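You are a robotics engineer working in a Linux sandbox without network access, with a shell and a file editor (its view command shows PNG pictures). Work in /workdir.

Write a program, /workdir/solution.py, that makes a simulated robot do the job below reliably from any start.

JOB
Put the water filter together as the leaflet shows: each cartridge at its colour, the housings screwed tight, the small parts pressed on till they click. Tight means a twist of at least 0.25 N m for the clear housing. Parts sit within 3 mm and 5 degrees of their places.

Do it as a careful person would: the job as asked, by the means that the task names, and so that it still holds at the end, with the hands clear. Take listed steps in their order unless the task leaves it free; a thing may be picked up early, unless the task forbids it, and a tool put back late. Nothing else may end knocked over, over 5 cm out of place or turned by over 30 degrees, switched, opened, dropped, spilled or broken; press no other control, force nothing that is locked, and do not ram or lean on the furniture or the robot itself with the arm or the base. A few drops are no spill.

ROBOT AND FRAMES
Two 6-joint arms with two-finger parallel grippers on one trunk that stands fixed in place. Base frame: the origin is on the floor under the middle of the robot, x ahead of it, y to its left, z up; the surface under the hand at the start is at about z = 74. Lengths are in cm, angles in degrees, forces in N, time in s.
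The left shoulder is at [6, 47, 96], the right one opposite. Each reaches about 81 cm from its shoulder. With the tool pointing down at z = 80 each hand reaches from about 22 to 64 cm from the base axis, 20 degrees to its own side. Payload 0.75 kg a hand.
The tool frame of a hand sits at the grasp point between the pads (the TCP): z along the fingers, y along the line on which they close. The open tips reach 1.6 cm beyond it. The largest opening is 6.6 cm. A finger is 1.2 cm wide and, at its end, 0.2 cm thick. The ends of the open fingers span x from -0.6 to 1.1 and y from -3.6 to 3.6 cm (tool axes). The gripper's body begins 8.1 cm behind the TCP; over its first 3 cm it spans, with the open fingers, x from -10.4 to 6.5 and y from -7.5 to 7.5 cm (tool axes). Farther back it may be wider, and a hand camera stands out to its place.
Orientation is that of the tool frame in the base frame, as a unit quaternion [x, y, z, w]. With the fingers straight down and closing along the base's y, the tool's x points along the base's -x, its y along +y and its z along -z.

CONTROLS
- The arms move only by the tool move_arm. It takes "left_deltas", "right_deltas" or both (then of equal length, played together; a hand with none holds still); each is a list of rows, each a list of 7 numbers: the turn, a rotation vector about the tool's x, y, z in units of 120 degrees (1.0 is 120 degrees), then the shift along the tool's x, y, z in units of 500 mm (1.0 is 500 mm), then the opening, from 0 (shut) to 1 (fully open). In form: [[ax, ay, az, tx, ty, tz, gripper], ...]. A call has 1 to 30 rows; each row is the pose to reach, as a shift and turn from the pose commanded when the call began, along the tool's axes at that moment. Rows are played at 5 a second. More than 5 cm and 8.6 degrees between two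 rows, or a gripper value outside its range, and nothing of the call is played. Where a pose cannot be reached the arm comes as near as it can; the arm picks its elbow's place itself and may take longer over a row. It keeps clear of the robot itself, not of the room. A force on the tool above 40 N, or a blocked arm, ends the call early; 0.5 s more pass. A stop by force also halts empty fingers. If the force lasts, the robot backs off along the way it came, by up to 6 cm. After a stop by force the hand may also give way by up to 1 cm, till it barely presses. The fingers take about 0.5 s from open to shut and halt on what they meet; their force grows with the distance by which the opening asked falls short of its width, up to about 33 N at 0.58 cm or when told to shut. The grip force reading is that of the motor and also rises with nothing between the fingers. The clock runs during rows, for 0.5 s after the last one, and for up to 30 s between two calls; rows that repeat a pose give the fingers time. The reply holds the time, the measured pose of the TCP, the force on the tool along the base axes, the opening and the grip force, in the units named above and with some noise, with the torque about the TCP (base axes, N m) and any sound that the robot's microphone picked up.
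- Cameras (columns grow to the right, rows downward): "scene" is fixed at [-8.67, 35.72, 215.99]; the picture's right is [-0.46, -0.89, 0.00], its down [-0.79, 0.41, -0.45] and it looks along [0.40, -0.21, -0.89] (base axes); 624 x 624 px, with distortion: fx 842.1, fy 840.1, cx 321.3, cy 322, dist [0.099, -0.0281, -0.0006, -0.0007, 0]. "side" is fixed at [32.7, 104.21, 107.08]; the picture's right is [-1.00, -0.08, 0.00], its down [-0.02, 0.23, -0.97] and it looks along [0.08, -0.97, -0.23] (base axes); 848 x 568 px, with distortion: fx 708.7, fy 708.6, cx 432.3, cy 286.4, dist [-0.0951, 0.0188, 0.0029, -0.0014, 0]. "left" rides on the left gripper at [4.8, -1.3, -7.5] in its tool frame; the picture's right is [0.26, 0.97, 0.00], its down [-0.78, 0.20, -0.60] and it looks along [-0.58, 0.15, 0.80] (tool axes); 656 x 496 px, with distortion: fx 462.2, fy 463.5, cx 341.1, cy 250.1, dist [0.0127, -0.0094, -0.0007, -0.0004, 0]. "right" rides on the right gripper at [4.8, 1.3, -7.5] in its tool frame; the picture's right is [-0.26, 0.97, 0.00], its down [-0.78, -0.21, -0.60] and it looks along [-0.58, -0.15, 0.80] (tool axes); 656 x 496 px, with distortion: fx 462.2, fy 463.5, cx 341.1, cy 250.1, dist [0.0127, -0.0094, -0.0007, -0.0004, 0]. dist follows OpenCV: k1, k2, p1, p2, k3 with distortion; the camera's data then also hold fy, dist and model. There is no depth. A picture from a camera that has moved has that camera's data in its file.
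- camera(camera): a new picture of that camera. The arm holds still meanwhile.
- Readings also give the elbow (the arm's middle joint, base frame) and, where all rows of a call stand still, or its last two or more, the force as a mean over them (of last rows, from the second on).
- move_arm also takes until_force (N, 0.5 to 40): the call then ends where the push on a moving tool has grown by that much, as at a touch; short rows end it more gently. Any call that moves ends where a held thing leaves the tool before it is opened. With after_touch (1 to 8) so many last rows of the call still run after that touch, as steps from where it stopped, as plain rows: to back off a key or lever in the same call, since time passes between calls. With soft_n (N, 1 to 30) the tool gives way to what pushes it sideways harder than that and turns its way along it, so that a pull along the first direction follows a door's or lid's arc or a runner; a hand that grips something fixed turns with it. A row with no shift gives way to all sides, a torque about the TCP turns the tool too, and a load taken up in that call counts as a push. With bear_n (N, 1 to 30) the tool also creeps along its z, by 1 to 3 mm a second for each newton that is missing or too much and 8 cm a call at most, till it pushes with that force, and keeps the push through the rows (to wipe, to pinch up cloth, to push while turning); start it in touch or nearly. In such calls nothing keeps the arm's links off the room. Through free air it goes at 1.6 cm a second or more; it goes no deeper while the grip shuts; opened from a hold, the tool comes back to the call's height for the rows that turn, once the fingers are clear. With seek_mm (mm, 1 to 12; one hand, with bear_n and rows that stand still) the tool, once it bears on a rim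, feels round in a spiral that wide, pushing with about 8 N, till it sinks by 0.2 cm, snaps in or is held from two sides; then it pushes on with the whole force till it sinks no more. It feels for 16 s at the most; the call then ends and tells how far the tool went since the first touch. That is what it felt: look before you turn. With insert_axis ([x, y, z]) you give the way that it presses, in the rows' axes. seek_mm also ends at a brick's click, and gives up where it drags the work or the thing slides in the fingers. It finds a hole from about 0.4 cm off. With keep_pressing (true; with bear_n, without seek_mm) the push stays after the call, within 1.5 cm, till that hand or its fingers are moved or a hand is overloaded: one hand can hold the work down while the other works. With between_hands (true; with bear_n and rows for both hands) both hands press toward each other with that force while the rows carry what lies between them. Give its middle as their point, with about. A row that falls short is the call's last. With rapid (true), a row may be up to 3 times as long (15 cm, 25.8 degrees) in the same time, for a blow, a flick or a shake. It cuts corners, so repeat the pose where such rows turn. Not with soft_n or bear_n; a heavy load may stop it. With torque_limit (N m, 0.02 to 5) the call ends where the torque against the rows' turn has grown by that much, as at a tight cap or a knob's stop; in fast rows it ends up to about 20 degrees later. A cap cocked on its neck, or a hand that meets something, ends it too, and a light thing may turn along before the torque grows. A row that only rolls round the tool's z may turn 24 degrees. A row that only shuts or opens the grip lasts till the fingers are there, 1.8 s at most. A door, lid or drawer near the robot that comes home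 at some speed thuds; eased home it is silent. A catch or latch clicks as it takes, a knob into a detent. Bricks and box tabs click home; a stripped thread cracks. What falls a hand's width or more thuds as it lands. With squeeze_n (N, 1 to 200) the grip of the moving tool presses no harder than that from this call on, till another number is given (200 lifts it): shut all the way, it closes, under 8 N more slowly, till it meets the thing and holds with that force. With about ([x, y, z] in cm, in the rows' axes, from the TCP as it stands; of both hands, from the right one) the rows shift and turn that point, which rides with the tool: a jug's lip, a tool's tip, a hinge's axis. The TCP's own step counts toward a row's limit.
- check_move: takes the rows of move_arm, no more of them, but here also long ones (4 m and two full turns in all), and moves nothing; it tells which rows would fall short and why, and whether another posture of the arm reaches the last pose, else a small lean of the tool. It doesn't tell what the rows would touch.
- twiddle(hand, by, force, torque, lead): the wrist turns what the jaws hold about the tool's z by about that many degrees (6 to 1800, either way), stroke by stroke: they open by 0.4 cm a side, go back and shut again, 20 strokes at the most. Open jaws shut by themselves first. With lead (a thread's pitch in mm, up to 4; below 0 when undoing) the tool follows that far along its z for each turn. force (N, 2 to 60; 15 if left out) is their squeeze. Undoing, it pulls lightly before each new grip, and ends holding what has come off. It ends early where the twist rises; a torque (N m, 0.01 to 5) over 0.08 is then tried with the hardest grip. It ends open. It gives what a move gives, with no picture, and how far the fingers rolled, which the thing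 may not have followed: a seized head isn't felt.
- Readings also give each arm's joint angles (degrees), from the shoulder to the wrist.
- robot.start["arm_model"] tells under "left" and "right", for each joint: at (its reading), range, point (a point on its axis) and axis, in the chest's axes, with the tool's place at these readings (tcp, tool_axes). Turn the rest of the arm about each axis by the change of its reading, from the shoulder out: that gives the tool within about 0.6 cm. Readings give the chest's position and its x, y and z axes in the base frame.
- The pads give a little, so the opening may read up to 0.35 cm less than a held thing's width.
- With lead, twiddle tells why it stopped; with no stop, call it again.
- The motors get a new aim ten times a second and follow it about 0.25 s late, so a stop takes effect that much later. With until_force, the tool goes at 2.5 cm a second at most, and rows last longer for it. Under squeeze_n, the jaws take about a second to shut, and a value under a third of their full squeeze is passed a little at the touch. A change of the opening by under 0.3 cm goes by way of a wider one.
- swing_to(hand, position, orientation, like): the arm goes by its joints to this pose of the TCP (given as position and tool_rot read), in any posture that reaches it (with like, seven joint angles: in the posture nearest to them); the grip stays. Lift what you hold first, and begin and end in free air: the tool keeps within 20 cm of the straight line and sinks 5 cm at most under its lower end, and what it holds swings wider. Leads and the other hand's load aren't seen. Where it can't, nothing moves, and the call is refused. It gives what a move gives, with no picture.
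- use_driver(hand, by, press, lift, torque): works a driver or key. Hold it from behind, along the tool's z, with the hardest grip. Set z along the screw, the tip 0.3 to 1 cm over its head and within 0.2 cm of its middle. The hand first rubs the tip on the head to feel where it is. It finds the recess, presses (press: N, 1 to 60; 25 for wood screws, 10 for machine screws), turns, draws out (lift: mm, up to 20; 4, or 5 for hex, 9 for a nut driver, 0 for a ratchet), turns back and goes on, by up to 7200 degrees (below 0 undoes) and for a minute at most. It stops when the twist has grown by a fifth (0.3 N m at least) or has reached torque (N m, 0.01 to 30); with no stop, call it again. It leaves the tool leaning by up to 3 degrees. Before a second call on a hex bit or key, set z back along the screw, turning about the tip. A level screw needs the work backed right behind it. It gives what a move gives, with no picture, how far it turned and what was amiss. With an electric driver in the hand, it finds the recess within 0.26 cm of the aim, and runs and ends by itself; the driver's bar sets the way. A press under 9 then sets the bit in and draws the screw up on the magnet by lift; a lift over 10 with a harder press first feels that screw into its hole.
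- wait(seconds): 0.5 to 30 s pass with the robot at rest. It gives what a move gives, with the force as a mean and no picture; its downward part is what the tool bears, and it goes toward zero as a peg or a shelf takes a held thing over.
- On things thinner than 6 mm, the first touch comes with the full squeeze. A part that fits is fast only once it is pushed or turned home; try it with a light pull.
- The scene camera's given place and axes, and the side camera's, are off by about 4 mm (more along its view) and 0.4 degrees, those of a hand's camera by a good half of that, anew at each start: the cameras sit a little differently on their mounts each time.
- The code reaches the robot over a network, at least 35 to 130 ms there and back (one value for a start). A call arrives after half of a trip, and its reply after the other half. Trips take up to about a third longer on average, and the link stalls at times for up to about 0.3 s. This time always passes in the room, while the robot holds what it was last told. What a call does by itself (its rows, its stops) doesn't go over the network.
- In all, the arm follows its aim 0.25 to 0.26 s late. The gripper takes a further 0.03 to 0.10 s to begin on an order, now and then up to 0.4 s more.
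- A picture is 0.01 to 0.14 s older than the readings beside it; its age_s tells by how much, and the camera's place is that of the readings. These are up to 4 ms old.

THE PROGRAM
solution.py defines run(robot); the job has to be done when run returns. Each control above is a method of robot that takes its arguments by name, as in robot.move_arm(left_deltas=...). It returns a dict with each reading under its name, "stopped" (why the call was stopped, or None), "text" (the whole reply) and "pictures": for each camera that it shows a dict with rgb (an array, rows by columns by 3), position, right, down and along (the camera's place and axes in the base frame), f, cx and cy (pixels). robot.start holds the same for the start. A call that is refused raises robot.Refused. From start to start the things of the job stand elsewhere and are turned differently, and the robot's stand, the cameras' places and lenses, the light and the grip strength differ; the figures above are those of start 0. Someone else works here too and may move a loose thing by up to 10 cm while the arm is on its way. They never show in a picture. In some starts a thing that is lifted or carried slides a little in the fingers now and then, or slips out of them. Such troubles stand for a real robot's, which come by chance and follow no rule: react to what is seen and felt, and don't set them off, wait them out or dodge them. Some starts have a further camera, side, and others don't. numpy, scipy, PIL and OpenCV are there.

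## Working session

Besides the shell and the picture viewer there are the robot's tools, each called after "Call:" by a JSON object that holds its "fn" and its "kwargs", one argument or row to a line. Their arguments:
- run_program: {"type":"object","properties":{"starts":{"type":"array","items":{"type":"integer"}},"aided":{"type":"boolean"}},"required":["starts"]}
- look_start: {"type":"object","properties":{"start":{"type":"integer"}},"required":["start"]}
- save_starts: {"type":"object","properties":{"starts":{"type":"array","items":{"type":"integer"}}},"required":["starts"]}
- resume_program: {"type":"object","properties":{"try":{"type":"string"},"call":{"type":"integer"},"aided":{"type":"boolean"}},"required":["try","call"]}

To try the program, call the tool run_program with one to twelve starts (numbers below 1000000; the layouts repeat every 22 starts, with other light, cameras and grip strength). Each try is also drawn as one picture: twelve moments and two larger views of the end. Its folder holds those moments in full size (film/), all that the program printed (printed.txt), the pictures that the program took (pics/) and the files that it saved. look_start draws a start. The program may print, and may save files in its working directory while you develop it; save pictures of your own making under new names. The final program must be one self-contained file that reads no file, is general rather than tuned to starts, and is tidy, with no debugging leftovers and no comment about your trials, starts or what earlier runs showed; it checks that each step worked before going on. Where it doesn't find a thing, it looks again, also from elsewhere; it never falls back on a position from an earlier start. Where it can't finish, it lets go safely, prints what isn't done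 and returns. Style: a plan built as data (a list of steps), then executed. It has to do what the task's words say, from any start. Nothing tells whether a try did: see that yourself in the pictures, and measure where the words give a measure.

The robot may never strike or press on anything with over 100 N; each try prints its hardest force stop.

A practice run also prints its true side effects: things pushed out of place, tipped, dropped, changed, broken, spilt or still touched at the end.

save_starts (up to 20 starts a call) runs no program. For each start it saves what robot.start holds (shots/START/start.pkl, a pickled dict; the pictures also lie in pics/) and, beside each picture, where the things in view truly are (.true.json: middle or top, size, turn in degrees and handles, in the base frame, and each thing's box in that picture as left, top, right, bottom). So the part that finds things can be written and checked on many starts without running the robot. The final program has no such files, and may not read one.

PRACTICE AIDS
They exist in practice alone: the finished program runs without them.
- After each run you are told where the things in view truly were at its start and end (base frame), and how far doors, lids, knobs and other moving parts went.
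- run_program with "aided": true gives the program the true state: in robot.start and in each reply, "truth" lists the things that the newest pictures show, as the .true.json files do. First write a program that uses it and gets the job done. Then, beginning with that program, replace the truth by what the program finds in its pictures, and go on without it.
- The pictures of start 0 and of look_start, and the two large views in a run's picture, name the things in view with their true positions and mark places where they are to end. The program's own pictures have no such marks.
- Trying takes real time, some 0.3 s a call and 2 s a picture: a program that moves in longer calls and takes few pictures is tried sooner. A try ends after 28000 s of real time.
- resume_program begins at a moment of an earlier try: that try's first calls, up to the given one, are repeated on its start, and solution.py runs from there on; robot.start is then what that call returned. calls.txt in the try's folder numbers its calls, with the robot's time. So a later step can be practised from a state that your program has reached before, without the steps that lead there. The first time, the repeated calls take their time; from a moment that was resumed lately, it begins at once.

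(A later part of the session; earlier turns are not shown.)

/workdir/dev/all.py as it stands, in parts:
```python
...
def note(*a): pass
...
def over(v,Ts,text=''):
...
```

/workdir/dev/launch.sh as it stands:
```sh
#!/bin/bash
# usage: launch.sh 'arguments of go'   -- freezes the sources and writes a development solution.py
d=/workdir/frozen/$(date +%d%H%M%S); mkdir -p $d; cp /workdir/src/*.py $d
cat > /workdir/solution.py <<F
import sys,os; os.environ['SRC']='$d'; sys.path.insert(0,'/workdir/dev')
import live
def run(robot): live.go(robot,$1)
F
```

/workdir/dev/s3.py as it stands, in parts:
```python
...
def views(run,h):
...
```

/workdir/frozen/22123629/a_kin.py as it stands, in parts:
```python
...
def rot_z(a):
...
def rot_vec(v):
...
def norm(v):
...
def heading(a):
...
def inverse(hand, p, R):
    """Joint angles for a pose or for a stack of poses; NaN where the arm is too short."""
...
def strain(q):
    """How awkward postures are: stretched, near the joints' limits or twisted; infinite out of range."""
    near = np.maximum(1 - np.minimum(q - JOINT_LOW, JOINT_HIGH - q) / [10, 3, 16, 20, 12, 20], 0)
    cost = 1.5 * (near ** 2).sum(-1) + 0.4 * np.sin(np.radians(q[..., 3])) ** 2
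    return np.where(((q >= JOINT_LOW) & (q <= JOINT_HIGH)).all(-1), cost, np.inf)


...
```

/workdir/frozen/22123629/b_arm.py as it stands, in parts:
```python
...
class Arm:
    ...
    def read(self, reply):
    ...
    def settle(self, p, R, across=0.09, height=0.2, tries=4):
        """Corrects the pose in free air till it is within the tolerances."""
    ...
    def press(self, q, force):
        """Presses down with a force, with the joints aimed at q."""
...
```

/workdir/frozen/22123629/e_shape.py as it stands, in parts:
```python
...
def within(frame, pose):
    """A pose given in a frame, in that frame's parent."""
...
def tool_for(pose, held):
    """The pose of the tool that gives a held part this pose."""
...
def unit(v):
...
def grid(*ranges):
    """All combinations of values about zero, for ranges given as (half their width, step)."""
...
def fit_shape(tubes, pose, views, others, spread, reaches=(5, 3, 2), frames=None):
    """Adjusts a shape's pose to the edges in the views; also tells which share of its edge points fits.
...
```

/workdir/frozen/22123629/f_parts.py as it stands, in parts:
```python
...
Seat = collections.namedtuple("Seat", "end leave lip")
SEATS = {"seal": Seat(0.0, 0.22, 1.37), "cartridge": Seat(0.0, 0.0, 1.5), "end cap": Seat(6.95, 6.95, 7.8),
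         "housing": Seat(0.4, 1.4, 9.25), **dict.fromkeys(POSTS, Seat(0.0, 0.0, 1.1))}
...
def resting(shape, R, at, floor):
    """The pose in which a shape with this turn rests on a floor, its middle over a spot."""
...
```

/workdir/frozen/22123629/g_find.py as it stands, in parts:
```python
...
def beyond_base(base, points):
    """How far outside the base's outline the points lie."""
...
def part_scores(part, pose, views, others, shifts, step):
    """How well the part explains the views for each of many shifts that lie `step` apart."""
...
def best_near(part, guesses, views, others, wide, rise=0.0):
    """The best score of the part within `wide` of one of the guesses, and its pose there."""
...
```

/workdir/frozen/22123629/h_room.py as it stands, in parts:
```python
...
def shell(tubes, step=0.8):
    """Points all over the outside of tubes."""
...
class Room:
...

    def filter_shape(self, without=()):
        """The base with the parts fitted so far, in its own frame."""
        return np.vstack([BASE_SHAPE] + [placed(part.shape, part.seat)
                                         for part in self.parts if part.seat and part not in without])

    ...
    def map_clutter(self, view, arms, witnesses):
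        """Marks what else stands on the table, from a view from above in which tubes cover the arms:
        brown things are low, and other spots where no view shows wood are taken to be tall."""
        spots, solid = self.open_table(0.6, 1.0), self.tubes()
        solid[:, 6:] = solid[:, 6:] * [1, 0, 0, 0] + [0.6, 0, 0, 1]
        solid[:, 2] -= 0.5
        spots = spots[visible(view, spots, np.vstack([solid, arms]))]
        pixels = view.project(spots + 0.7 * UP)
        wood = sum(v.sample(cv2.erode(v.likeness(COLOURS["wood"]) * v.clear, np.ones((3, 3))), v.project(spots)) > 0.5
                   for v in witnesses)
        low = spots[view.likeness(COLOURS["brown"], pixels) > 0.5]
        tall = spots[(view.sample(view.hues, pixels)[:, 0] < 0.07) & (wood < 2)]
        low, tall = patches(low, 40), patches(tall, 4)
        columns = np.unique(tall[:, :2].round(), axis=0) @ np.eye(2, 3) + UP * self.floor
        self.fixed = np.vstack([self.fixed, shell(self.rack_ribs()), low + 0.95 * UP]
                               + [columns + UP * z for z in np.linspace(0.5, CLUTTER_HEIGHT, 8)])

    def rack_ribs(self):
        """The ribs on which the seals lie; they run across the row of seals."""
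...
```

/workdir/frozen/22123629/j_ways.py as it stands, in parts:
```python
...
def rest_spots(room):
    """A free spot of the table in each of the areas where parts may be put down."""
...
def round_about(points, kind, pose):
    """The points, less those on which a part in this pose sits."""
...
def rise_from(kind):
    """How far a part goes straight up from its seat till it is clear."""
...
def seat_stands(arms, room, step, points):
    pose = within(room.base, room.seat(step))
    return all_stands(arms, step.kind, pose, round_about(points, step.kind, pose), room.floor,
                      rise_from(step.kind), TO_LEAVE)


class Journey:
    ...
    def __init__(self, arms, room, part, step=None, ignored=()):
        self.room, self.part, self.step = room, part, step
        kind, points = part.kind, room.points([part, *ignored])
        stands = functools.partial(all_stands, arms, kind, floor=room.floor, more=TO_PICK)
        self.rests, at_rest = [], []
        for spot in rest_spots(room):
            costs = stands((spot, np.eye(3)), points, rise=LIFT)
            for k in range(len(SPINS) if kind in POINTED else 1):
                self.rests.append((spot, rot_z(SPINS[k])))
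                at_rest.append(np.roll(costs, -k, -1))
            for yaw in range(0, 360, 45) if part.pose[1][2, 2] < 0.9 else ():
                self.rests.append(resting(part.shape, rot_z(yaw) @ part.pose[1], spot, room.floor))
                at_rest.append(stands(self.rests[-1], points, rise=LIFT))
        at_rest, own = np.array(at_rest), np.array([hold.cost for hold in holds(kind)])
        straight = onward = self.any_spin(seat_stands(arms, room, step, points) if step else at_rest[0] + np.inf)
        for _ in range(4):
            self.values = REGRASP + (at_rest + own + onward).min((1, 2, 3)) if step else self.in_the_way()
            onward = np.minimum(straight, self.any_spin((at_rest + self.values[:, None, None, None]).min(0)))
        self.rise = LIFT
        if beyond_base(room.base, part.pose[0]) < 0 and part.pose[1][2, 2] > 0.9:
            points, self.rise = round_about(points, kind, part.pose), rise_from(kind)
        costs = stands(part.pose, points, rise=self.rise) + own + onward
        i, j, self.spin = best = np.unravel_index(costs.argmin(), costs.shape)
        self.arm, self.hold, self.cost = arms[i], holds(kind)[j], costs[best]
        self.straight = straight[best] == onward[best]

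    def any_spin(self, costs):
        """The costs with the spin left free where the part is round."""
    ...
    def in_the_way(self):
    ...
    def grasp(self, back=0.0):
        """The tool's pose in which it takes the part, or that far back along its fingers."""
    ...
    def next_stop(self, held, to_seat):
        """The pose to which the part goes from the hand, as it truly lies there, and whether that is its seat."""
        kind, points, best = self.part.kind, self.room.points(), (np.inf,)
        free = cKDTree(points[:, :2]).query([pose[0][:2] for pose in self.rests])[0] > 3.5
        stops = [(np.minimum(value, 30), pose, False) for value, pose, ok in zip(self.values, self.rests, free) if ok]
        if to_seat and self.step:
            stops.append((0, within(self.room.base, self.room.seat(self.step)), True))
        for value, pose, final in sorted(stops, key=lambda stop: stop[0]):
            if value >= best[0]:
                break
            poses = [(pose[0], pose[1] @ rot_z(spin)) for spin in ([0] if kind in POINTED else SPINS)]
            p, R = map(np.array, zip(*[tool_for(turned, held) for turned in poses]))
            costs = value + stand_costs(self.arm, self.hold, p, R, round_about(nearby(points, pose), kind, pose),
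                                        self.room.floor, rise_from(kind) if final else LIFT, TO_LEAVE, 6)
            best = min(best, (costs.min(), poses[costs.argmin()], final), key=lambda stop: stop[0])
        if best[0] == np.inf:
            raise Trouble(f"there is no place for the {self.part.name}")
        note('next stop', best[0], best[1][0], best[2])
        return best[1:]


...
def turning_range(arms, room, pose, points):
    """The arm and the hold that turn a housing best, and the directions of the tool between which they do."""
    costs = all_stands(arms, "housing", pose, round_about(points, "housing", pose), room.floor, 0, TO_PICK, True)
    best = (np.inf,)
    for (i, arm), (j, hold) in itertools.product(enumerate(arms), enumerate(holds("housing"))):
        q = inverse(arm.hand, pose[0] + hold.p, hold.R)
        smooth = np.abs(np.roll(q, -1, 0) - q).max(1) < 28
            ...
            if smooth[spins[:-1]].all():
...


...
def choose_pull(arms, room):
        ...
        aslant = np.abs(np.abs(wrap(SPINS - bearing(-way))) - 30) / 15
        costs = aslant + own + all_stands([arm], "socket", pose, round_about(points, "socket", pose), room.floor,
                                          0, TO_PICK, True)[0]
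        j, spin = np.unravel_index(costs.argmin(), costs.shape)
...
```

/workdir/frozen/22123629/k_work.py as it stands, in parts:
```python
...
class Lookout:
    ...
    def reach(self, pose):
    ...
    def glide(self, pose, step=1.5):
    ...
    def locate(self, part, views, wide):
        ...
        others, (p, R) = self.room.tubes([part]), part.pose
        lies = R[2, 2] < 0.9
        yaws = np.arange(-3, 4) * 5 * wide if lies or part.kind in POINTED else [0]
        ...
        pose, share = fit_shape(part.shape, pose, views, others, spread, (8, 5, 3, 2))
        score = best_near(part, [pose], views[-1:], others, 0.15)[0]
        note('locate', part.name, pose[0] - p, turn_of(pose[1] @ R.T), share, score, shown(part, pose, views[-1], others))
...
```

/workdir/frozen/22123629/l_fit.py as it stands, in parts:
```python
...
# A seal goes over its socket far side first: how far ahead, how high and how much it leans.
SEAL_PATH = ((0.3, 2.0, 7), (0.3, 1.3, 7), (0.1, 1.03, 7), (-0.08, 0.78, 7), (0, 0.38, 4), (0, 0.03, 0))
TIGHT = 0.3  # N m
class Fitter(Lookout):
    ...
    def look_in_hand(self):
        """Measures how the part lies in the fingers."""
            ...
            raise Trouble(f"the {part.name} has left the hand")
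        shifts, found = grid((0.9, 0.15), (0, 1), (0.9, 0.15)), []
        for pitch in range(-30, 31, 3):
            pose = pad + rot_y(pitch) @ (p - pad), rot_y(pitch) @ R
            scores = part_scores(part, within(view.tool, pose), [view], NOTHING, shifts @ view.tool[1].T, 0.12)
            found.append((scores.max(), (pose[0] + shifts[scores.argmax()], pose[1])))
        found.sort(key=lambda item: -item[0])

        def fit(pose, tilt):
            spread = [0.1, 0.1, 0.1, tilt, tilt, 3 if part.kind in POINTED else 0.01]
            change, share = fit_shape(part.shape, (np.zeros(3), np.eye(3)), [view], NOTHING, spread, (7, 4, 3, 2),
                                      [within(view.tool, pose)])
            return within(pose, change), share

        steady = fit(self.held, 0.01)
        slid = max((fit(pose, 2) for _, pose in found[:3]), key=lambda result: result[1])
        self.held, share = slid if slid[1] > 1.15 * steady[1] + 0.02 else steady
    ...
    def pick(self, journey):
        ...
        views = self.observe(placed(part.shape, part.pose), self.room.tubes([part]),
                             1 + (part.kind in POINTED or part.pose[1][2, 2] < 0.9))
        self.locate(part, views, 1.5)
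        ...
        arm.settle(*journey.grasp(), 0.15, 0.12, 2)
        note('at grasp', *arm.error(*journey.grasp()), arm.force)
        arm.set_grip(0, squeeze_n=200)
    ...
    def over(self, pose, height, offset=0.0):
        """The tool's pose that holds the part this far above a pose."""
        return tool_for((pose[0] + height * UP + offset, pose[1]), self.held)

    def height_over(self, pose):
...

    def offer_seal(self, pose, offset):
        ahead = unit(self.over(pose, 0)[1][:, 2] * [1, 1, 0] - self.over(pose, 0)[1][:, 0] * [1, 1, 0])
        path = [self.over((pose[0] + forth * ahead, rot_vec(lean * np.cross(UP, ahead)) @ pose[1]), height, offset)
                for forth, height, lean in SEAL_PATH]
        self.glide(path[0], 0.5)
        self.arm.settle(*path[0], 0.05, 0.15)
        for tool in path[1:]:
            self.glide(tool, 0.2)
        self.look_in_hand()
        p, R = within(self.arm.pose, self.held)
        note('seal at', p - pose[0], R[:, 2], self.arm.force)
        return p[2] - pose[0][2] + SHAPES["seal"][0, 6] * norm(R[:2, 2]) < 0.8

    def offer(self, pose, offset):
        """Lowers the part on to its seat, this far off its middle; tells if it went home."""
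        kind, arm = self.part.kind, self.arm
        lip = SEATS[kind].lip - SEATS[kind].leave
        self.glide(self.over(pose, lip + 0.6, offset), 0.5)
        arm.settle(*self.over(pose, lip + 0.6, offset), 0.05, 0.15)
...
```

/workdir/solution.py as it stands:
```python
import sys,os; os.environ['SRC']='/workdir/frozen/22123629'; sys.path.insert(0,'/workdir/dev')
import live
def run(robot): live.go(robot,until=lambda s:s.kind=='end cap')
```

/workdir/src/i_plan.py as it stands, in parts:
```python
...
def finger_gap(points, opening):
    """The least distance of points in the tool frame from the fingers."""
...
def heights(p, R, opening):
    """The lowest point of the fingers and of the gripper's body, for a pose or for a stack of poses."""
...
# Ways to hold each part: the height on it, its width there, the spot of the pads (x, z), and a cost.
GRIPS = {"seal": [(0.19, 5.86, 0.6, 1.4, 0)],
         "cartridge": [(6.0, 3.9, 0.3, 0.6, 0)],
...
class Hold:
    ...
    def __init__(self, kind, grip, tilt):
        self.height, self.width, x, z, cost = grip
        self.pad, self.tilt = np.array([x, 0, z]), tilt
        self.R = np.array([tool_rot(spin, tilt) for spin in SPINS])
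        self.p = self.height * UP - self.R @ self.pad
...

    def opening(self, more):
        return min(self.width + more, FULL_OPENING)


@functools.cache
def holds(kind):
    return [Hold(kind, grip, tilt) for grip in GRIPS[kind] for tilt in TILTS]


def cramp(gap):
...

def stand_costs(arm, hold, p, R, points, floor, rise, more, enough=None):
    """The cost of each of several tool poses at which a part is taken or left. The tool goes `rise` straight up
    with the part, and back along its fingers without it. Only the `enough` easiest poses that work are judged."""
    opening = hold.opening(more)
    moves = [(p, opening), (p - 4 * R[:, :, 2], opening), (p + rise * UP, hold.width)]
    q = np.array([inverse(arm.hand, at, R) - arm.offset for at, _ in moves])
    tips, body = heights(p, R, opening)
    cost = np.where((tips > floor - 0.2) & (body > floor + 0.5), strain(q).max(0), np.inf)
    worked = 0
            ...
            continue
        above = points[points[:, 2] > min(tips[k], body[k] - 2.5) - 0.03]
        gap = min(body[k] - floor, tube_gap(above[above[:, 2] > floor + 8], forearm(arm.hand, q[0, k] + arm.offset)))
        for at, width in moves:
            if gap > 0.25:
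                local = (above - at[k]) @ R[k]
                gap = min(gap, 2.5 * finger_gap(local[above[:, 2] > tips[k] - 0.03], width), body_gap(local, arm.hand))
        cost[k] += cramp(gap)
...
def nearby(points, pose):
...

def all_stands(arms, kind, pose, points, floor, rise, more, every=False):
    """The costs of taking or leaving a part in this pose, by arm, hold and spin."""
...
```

View /workdir/pics/s.png

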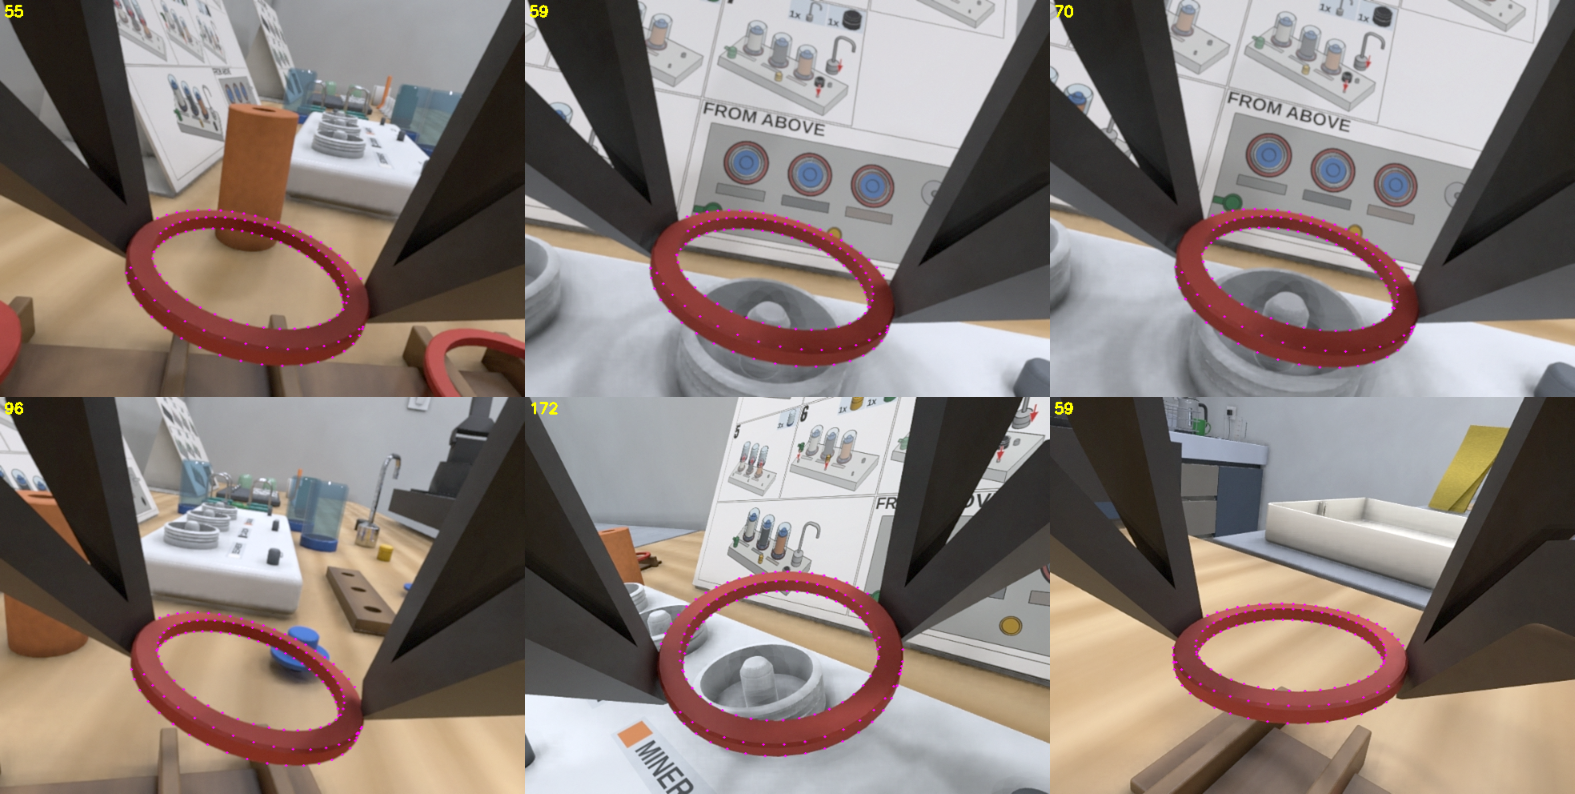

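```bash
cd /workdir; cat > dev/ed.py <<'E'
def sub(f,a,b,n=1):
    f='/workdir/src/'+[x for x in __import__('os').listdir('/workdir/src') if x.startswith(f)][0]
    s=open(f).read(); assert a in s,(f,a); open(f,'w').write(s.replace(a,b,n))
def between(f,a,b,new):
    f='/workdir/src/'+[x for x in __import__('os').listdir('/workdir/src') if x.startswith(f)][0]
    s=open(f).read(); i=s.index(a); j=s.index(b,i) if b else len(s); open(f,'w').write(s[:i]+new+s[j:])
E
cd dev; python - <<'E'
from ed import *
sub('a','''    near = np.maximum(1 - np.minimum(q - JOINT_LOW, JOINT_HIGH - q) / [10, 3, 16, 20, 12, 20], 0)
    cost = 1.5 * (near ** 2).sum(-1) + 0.4 * np.sin(np.radians(q[..., 3])) ** 2
''','''    near = np.maximum(1 - np.minimum(q - JOINT_LOW, JOINT_HIGH - q) / [15, 5, 16, 30, 16, 30], 0)
    stretched = np.maximum(52 - q[..., 2], 0) / 14
    cost = 2 * (near ** 2).sum(-1) + stretched ** 2 + 0.4 * np.sin(np.radians(q[..., 3])) ** 2
''')
sub('f','Seat(0.0, 0.22, 1.37)','Seat(0.0, 0.0, 1.37)')
sub('i','"seal": [(0.19, 5.86, 0.6, 1.4, 0)]','"seal": [(0.19, 5.86, 0.35, 1.0, 0), (0.19, 5.86, 0.66, 1.45, 3)]')
sub('i','''        self.pad, self.tilt = np.array([x, 0, z]), tilt
''','''        self.kind, self.pad, self.tilt = kind, np.array([x, 0, z]), tilt
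''')
sub('i','''    def opening(self, more):
        return min(self.width + more, FULL_OPENING)
''','''    def opening(self, more):
        return min(self.width + more, FULL_OPENING)

    def letting_go(self, tool, pose):
        """The tool's pose or poses, raised where the fingertips stand out under a seal that is to lie in this pose."""
        p, R = tool
        under = np.clip(pose[0][2] + 0.08 - heights(p, R, self.width)[0], 0, 1.1) * (self.kind == "seal")
        return p + np.multiply.outer(under, UP), R
''')
sub('i','def stand_costs(arm, hold, p, R, points, floor, rise, more, enough=None):','def stand_costs(arm, hold, p, R, points, room, rise, more, enough=None):')
sub('i','''    opening = hold.opening(more)
''','''    opening, floor = hold.opening(more), room.floor
    ground = np.where(beyond_base(room.base, p) < 0, room.base[0][2], floor)
''')
sub('i','(tips > floor - 0.2)','(tips > ground - 0.2)')
sub('i','''        above = points[points[:, 2] > min(tips[k], body[k] - 2.5) - 0.03]
''','''        above = points[points[:, 2] > min(tips[k], body[k] - 2.5) - 0.03]
        beside = above[:, 2] > max(tips[k] - 0.03, ground[k] + 0.01)
''')
sub('i','finger_gap(local[above[:, 2] > tips[k] - 0.03], width)','finger_gap(local[beside], width)')
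between('i','def all_stands(',None,'''def all_stands(arms, kind, room, pose, points, rise, more, leaving=False, every=False):
    """The costs of taking or leaving a part in this pose, by arm, hold and spin."""
    points, enough = nearby(points, pose), None if every or kind in POINTED else 2
    costs = np.full((len(arms), len(holds(kind)), len(SPINS)), np.inf)
    for (i, arm), (j, hold) in itertools.product(enumerate(arms), enumerate(holds(kind))):
        if np.isfinite(hold.cost).any():
            tool = pose[0] + hold.p @ pose[1].T, pose[1] @ hold.R
            costs[i, j] = stand_costs(arm, hold, *(hold.letting_go(tool, pose) if leaving else tool),
                                      points, room, rise, more, enough)
    return costs
''')
sub('j','''    return all_stands(arms, step.kind, pose, round_about(points, step.kind, pose), room.floor,
                      rise_from(step.kind), TO_LEAVE)''','''    return all_stands(arms, step.kind, room, pose, round_about(points, step.kind, pose), rise_from(step.kind),
                      TO_LEAVE, leaving=True)''')
between('j','        stands = functools.partial','        i, j, self.spin','''        stands = functools.partial(all_stands, arms, kind, room, points=points, rise=LIFT, more=TO_PICK)
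        self.rests, taking, leaving = [], [], []
        for spot in rest_spots(room):
            lying = [resting(part.shape, rot_z(yaw) @ part.pose[1], spot, room.floor)
                     for yaw in range(0, 360, 45) if part.pose[1][2, 2] < 0.85]
            for pose in [(spot, np.eye(3))] + lying:
                costs = stands(pose)
                left = stands(pose, leaving=True) if kind == "seal" else costs
                for k in range(len(SPINS) if kind in POINTED and pose[0] is spot else 1):
                    self.rests.append((pose[0], rot_z(SPINS[k]) @ pose[1]))
                    taking.append(np.roll(costs, -k, -1))
                    leaving.append(np.roll(left, -k, -1))
        taking, leaving, own = np.array(taking), np.array(leaving), np.array([hold.cost for hold in holds(kind)])
        straight = onward = self.any_spin(seat_stands(arms, room, step, points) if step else taking[0] + np.inf)
        for _ in range(4):
            self.values = REGRASP + (taking + own + onward).min((1, 2, 3)) if step else self.in_the_way()
            onward = np.minimum(straight, self.any_spin((leaving + self.values[:, None, None, None]).min(0)))
        self.rise = max(LIFT, rise_from(kind) * (beyond_base(room.base, part.pose[0]) < 0))
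        costs = stands(part.pose, rise=self.rise) + own + onward
''')
sub('j','''            p, R = map(np.array, zip(*[tool_for(turned, held) for turned in poses]))
            costs = value + stand_costs(self.arm, self.hold, p, R, round_about(nearby(points, pose), kind, pose),
                                        self.room.floor, rise_from(kind) if final else LIFT, TO_LEAVE, 6)''','''            p, R = self.hold.letting_go(map(np.array, zip(*[tool_for(turned, held) for turned in poses])), pose)
            costs = value + stand_costs(self.arm, self.hold, p, R, round_about(nearby(points, pose), kind, pose),
                                        self.room, rise_from(kind) if final else LIFT, TO_LEAVE, 6)''')
sub('j','''all_stands(arms, "housing", pose, round_about(points, "housing", pose), room.floor, 0, TO_PICK, True)''','''all_stands(arms, "housing", room, pose, round_about(points, "housing", pose), 0, TO_PICK, every=True)''')
sub('j','''all_stands([arm], "socket", pose, round_about(points, "socket", pose), room.floor,
                                          0, TO_PICK, True)[0]''','''all_stands([arm], "socket", room, pose, round_about(points, "socket", pose),
                                          0, TO_PICK, every=True)[0]''')
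sub('h','''        self.fixed = np.vstack([self.fixed, shell(self.rack_ribs()), low + 0.95 * UP]''','''        ribs = shell(self.rack_ribs())
        low[:, 2] += np.where(cKDTree(np.vstack([ribs, PLATFORM])).query(low)[0] < 4, 0.5, 0.95)
        self.fixed = np.vstack([self.fixed, ribs, low]''')
between('l','        shifts, found = grid((0.9, 0.15)','        steady = fit(','''        shifts, found = grid((0.9, 0.15), (0, 1), (0.9, 0.15)), []
        for roll, pitch in itertools.product((-5, 0, 5) if part.kind == "seal" else (0,), range(-30, 31, 3)):
            pose = pad + rot_vec([roll, pitch, 0]) @ (p - pad), rot_vec([roll, pitch, 0]) @ R
            scores = part_scores(part, within(view.tool, pose), [view], NOTHING, shifts @ view.tool[1].T, 0.2)
            found.append((scores.max(), (pose[0] + shifts[scores.argmax()], pose[1])))
        found.sort(key=lambda item: -item[0])

        def fit(pose, tilt):
            spread = [0.15, 0.15, 0.15, tilt, tilt, 3 if part.kind in POINTED else 0.01]
            change, share = fit_shape(part.shape, (np.zeros(3), np.eye(3)), [view], NOTHING, spread, (10, 6, 4, 3, 2),
                                      [within(view.tool, pose)])
            return within(pose, change), share

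''')
sub('l','''max((fit(pose, 2) for _, pose in found[:3])''','''max((fit(pose, 3) for _, pose in found[:5])''')
sub('l','''1 + (part.kind in POINTED or part.pose[1][2, 2] < 0.9))''','''1 + (part.kind in POINTED or self.room.astray(part)))''')
sub('l','''        note('at grasp',''','''        if heights(*journey.grasp(), FULL_OPENING)[0] < self.room.floor + 0.05:
            arm.press(self.reach(journey.grasp()), 1.5)
        note('at grasp',''')
sub('l','''        return tool_for((pose[0] + height * UP + offset, pose[1]), self.held)
''','''        return self.journey.hold.letting_go(tool_for((pose[0] + height * UP + offset, pose[1]), self.held), pose)
''')
between('l','    def offer_seal','    def offer(','''    def offer_seal(self, pose, offset):
        """Hooks the seal over its socket with the far side first, or with the near side if the arm is stretched."""
        R = self.over(pose, 0)[1]
        for ahead in np.outer([1, -1], unit((R[:, 2] - R[:, 0]) * [1, 1, 0])):
            path = [self.over((pose[0] + forth * ahead, rot_vec(lean * np.cross(UP, ahead)) @ pose[1]), height, offset)
                    for forth, height, lean in SEAL_PATH]
            if all(inverse(self.arm.hand, *tool)[2] > 28 for tool in path):
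                break
        self.glide(path[0], 0.5)
        self.arm.settle(*path[0], 0.05, 0.15)
        for tool in path[1:]:
            self.glide(tool, 0.2)
        self.look_in_hand()
        p, R = within(self.arm.pose, self.held)
        note('seal at', p - pose[0], R[:, 2], self.arm.force, ahead)
        return p[2] - pose[0][2] + SHAPES["seal"][0, 7] * norm(R[:2, 2]) < 1.2

''')
sub('l','''((0.3, 2.0, 7), (0.3, 1.3, 7), (0.1, 1.03, 7), (-0.08, 0.78, 7), (0, 0.38, 4), (0, 0.03, 0))''','''((0.3, 2.2, 7), (0.3, 1.5, 7), (0.1, 1.25, 7), (-0.08, 1.0, 7), (0, 0.6, 4), (0, 0.2, 0))''')
sub('h','''    def filter_shape(self''','''    def astray(self, part):
        """Whether a loose part is toppled, or on or against the base."""
        return bool(part.pose[1][2, 2] < 0.999 or beyond_base(self.base, part.pose[0]) < part.shape[:, 6].max())

    def filter_shape(self''')
between('k','        lies = R[2, 2] < 0.9','        score = best_near(part, [pose], views[-1:]','''        astray = self.room.astray(part)
        yaws = np.arange(-3, 4) * 5 * wide if R[2, 2] < 0.85 or part.kind in POINTED else [0]
        guesses = [(p, rot_z(yaw) @ R) for yaw in yaws]
        if astray and R[2, 2] > 0.999 and wide > 1:
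            guesses += [(p + rise * UP, rot_vec(lean * heading(way)) @ R)
                        for rise, lean in ((0.7, 16), (1.2, 0)) for way in range(0, 360, 45 if lean else 360)]
        spread = [0.3, 0.3, 0.04 + 0.1 * (len(views) > 1) + 0.2 * astray, *[0.01 + 3 * astray] * 2, len(yaws) - 0.99]
        found = sorted((best_near(part, [guess], views, others, wide) for guess in guesses), key=lambda item: -item[0])
        pose, share = max((fit_shape(part.shape, pose, views, others, spread, (10, 6, 4, 3, 2))
                           for _, pose in found[:3]), key=lambda fit: fit[1])
''')
E
python pl.py 4 0 & python pl.py 1 2; wait; ./launch.sh "until=lambda s:s.kind=='end cap'"
```

```text
1
 | seal L41:0 | seal L26:9 R34:3 | seal L34:0 | cart L41:0 | cart L48:9 R34:0 | cart L26:0 | end  L41:0 | end  R34:0 | end  L26:0 | hous L48:1 turn l41/60 | hous R41:0 turn r41/70 | hous R48:6 L34:0 turn l34/90 | drai R26:0 | elbo L34:2 | knob R26:0 | spou R41:3
4
 | seal L34:0 | seal L26:0 | seal L41:1 | cart L34:0 | cart L26:0 | cart L26:0 | end  L41:0 | end  L26:0 | end  L26:0 | hous L41:1 turn l41/60 | hous R26:5 L34:0 turn l34/90 | hous R34:5 L26:0 turn l26/90 | drai L26:0 | elbo R26:5 L26:0 | knob R26:0 | spou R48:3
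   36
2
 | drai L41:1 | seal L55:7 | seal L34:0 | seal L26:0 | cart L48:1 | cart L34:0 | cart L26:0 | end  R34:0 | end  L34:0 | end  L26:0 | hous R41:0 turn r41/60 | hous R55:3 turn l41/70 | hous R26:5 L26:0 turn l26/90 | elbo R26:11 R55:6 | knob R34:5 L26:0 | spou L18:3
   38
   42
0
  far [0.  0.  1.7 0.  0.  0.  0. ] ('right', array([-1.54, -1.28,  0.  ]), [])
 | seal L48:3 | seal L34:0 | seal L26:0 | cart L48:1 | cart L34:0 | cart L26:0 | end  R41:1 | end  L34:0 | end  L26:0 | hous R48:1 turn r41/60 | hous L41:0 turn l41/70 | hous R26:5 L26:0 turn l34/90 | drai R34:0 | elbo L18:1 | knob R18:3 | spou R34:5
   35
```

Call:
{"fn": "run_program", "kwargs": {
  "starts": [4,1]
}}

```text
start 4: the program ran to its end; ended at 503 s after 358 calls; force stops 0; side effects: none; picture: runs/025_start4/film.png
truly, at the start (base frame, cm): filter base middle [56.7, 8.8, 76.7], turned -90.0 degrees; red seal middle [53.1, 44.0, 75.8], turned 106.0 degrees; sediment cartridge middle [35.6, 40.6, 77.9], turned -68.0 degrees; blue end cap middle [28.2, 1.9, 75.1], turned 3.0 degrees; red seal middle [61.8, 46.5, 75.8], turned 106.0 degrees; carbon cartridge middle [37.8, 28.4, 77.9], turned 161.0 degrees; blue end cap middle [50.3, 32.9, 75.1], turned 22.0 degrees; red seal middle [70.4, 48.9, 75.8], turned 106.0 degrees; mineral cartridge middle [64.2, 33.9, 77.9], turned 169.0 degrees; blue end cap middle [36.4, 15.0, 75.1], turned -70.0 degrees; clear housing middle [46.6, -18.9, 78.8], turned -73.0 degrees; clear housing middle [44.6, -4.4, 78.8], turned -93.0 degrees; clear housing middle [66.9, -18.9, 78.8], turned 70.0 degrees; swan neck spout middle [34.0, -13.9, 81.8], turned -127.0 degrees; flow knob middle [31.7, -30.9, 75.2], turned -169.0 degrees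; green inlet elbow middle [58.3, -21.7, 75.5], turned 41.0 degrees
truly, at the end (base frame, cm): filter base middle [56.7, 8.8, 76.7], turned -90.0 degrees; red seal middle [59.2, 3.8, 77.8], turned -62.0 degrees; sediment cartridge middle [68.2, 17.7, 76.0], turned -178.0 degrees; blue end cap middle [28.2, 1.9, 75.1], turned 3.0 degrees; red seal middle [59.2, 12.2, 77.8], turned 160.0 degrees; carbon cartridge middle [59.3, 12.2, 81.5], turned -109.0 degrees; blue end cap middle [50.3, 32.9, 75.1], turned 22.0 degrees; red seal middle [59.3, 20.8, 77.8], turned 65.0 degrees; mineral cartridge middle [59.2, 3.8, 81.5], turned 150.0 degrees; blue end cap middle [36.4, 15.0, 75.1], turned -70.0 degrees; clear housing middle [46.6, -18.9, 78.8], turned -73.0 degrees; clear housing middle [44.6, -4.4, 78.8], turned -93.0 degrees; clear housing middle [66.9, -18.9, 78.8], turned 70.0 degrees; swan neck spout middle [34.0, -13.9, 81.8], turned -127.0 degrees; flow knob middle [31.7, -30.9, 75.2], turned -169.0 degrees; green inlet elbow middle [58.3, -21.7, 75.5], turned 41.0 degrees
Trying again: a pose is out of reach.
Trying again: the white cartridge sits amiss.
Trying again: the white cartridge is not where it was.
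Trying again: the white cartridge is not where it was.
Trying again: the fingers did not close well on the white cartridge.
Trying again: the fingers did not close well on the white cartridge.
Trying again: the white cartridge is not where it was.
Trying again: no hand can bring the white cartridge there.
Giving up: it failed too often. Not done: white cartridge, blue end cap, blue end cap, blue end cap, clear housing, clear housing, clear housing, yellow drain cap, green elbow, black knob, chrome spout

start 1: the program ran to its end; ended at 621 s after 468 calls; force stops 0; side effects: none; picture: runs/025_start1/film.png
truly, at the start (base frame, cm): filter base middle [57.2, -1.4, 76.7], turned -90.0 degrees; red seal middle [49.2, 36.3, 75.8], turned 90.0 degrees; sediment cartridge middle [37.5, 16.4, 77.9], turned 95.0 degrees; blue end cap middle [49.6, 21.7, 75.1], turned -154.0 degrees; red seal middle [58.2, 36.4, 75.8], turned 90.0 degrees; carbon cartridge middle [64.8, 22.3, 77.9], turned 19.0 degrees; blue end cap middle [44.6, -10.5, 75.1], turned -127.0 degrees; red seal middle [67.2, 36.5, 75.8], turned 90.0 degrees; mineral cartridge middle [67.9, 6.4, 77.9], turned 82.0 degrees; blue end cap middle [31.1, 3.6, 75.1], turned -44.0 degrees; clear housing middle [33.6, -19.2, 78.8], turned -138.0 degrees; clear housing middle [55.6, -33.6, 78.8], turned 34.0 degrees; clear housing middle [76.3, -32.1, 78.8], turned -122.0 degrees; swan neck spout middle [45.4, -36.4, 81.8], turned 146.0 degrees; flow knob middle [57.2, -25.6, 75.2], turned 5.0 degrees; green inlet elbow middle [33.0, -7.0, 75.5], turned 91.0 degrees
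truly, at the end (base frame, cm): filter base middle [57.2, -1.4, 76.7], turned -90.0 degrees; red seal middle [59.7, 2.2, 77.8], turned -47.0 degrees; sediment cartridge middle [59.7, 10.6, 81.5], turned -5.0 degrees; blue end cap middle [49.6, 21.7, 75.1], turned -154.0 degrees; red seal middle [59.6, -6.4, 77.8], turned 7.0 degrees; carbon cartridge middle [59.7, 2.1, 81.5], turned -51.0 degrees; blue end cap middle [44.6, -10.5, 75.1], turned -127.0 degrees; red seal middle [59.7, 10.6, 77.8], turned -168.0 degrees; mineral cartridge middle [59.7, -6.3, 81.5], turned 32.0 degrees; blue end cap middle [31.1, 3.6, 75.1], turned -44.0 degrees; clear housing middle [33.6, -19.2, 78.8], turned -138.0 degrees; clear housing middle [55.6, -33.6, 78.8], turned 34.0 degrees; clear housing middle [76.3, -32.1, 78.8], turned -122.0 degrees; swan neck spout middle [45.4, -36.4, 81.8], turned 146.0 degrees; flow knob middle [57.2, -25.6, 75.2], turned 5.0 degrees; green inlet elbow middle [33.0, -7.0, 75.5], turned 91.0 degrees
Trying again: the arm was stopped.
Trying again: the fingers did not close well on the red seal.
ended by SystemError('stop here')
```

```bash
cd /workdir; ls; wc -l src/*.py dev/*.py; cat dev/launch.sh; cat dev/live.py
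```

```text
dev
frozen
keep
pics
runs
shots
solution.py
src
start0
tbl.py
   123 src/a_kin.py
   132 src/b_arm.py
   103 src/c_view.py
   166 src/d_calib.py
   159 src/e_shape.py
    75 src/f_parts.py
   151 src/g_find.py
   167 src/h_room.py
   190 src/i_plan.py
   185 src/j_ways.py
   208 src/k_work.py
   328 src/l_fit.py
    55 src/m_job.py
    23 dev/all.py
    69 dev/ba.py
    23 dev/basefit.py
     7 dev/cal.py
    36 dev/colours.py
     6 dev/ed.py
   101 dev/exp.py
    22 dev/fd.py
    29 dev/fingers.py
    18 dev/fingers2.py
    39 dev/fit.py
    54 dev/fit2.py
    10 dev/geo.py
    41 dev/geomfit.py
    29 dev/grip.py
    27 dev/hook.py
    43 dev/kin.py
    20 dev/lay.py
    50 dev/live.py
    51 dev/mv.py
    23 dev/partfit.py
    44 dev/pl.py
     7 dev/plot.py
    26 dev/s3.py
     8 dev/sh.py
    11 dev/sheet.py
    28 dev/sv.py
    26 dev/t.py
  2913 total
#!/bin/bash
# usage: launch.sh 'arguments of go'   -- freezes the sources and writes a development solution.py
d=/workdir/frozen/$(date +%d%H%M%S); mkdir -p $d; cp /workdir/src/*.py $d
cat > /workdir/solution.py <<F
import sys,os; os.environ['SRC']='$d'; sys.path.insert(0,'/workdir/dev')
import live
def run(robot): live.go(robot,$1)
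F
# development only: logging, pictures and checkpoints round the real program
import all as A
from all import *
from hook import *
import hook,traceback,resource
ST=dict(robot=None,n=0)
def fmt(x):
    if isinstance(x,(float,np.floating)): return f'{x:.2f}'
    if isinstance(x,np.ndarray): return '['+' '.join(fmt(v) for v in x)+']'
    if isinstance(x,(tuple,list)): return '('+' '.join(fmt(v) for v in x)+')'
    return str(x)
def note(*a): say(f"{ST['robot'].n:4d}",*map(fmt,a))
def shot(v,Ts,name=''):
    im=bright(v); n=ST['robot'].n
    for T in Ts:
        for p in v.project(outline(v,T,np.vstack(Ts),6)[0]): cv2.circle(im,tuple((p*8).round().astype(int)),6,(255,0,255),-1,cv2.LINE_AA,3)
    cv2.imwrite(f'v{v.call:04d}_{name}.jpg',im[::-1,::-1])
A.note,A.shot=note,shot
_look=Lookout.look
def look(s):
    v=_look(s); v.call=s.robot.n
    d={k:x for k,x in v.__dict__.items() if k not in('clear','rgb')}; d['png']=cv2.imencode('.png',v.rgb)[1]; d['held']=s.held; d['part']=s.part and s.part.name; d['hand']=s.arm.hand
    pickle.dump(d,open(f'w{v.call:04d}.pkl','wb')); return v
Lookout.look=look
_persist=A.persist
def persist(f,action,tries=8):
    step=getattr(action,'args',[None])[0]
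    if f.room: checkpoint(f.robot,(f,ST.get('plan')),f'{step and tuple(step)} mem={resource.getrusage(0).ru_maxrss//1000} cpu={time.process_time():.0f}')
    if step and ST.get('until') and ST['until'](step): raise SystemError('stop here')
    if step and f.robot.truth and ST.get('truth'): pass
    return _persist(f,action,tries)
A.persist=persist
_mp=A.shut_in
def shut_in(arms,room,plan):
    e=_mp(arms,room,plan); ST['plan']=e+[s for s in plan if s not in e]; note('early',[s.kind for s in e]); return e
A.shut_in=shut_in
def go(robot,until=None,resume=None,only=None):
    robot=ST['robot']=Spy(robot); ST['until']=until
    try:
        if resume:
            f,plan=restore(robot,*resume); ST['plan']=plan
            if plan is None:
                persist(f,f.draw_base_near); plan=make_plan(f.room,('white','black','orange')); shut_in(f.arms,f.room,plan); plan=ST['plan']
            for step in plan:
                if any(p.seat and p.step==step for p in f.room.parts) or only and not only(step): continue
                persist(f,functools.partial(f.fit,step))
            persist(f,f.park)
        else: A.run(robot)
    except BaseException as e: say(traceback.format_exc() if not isinstance(e,SystemError) else 'stopped'); print('ended by',repr(e))
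    say(f'== end t={robot.t} real={time.time()-T0:.0f}')
```

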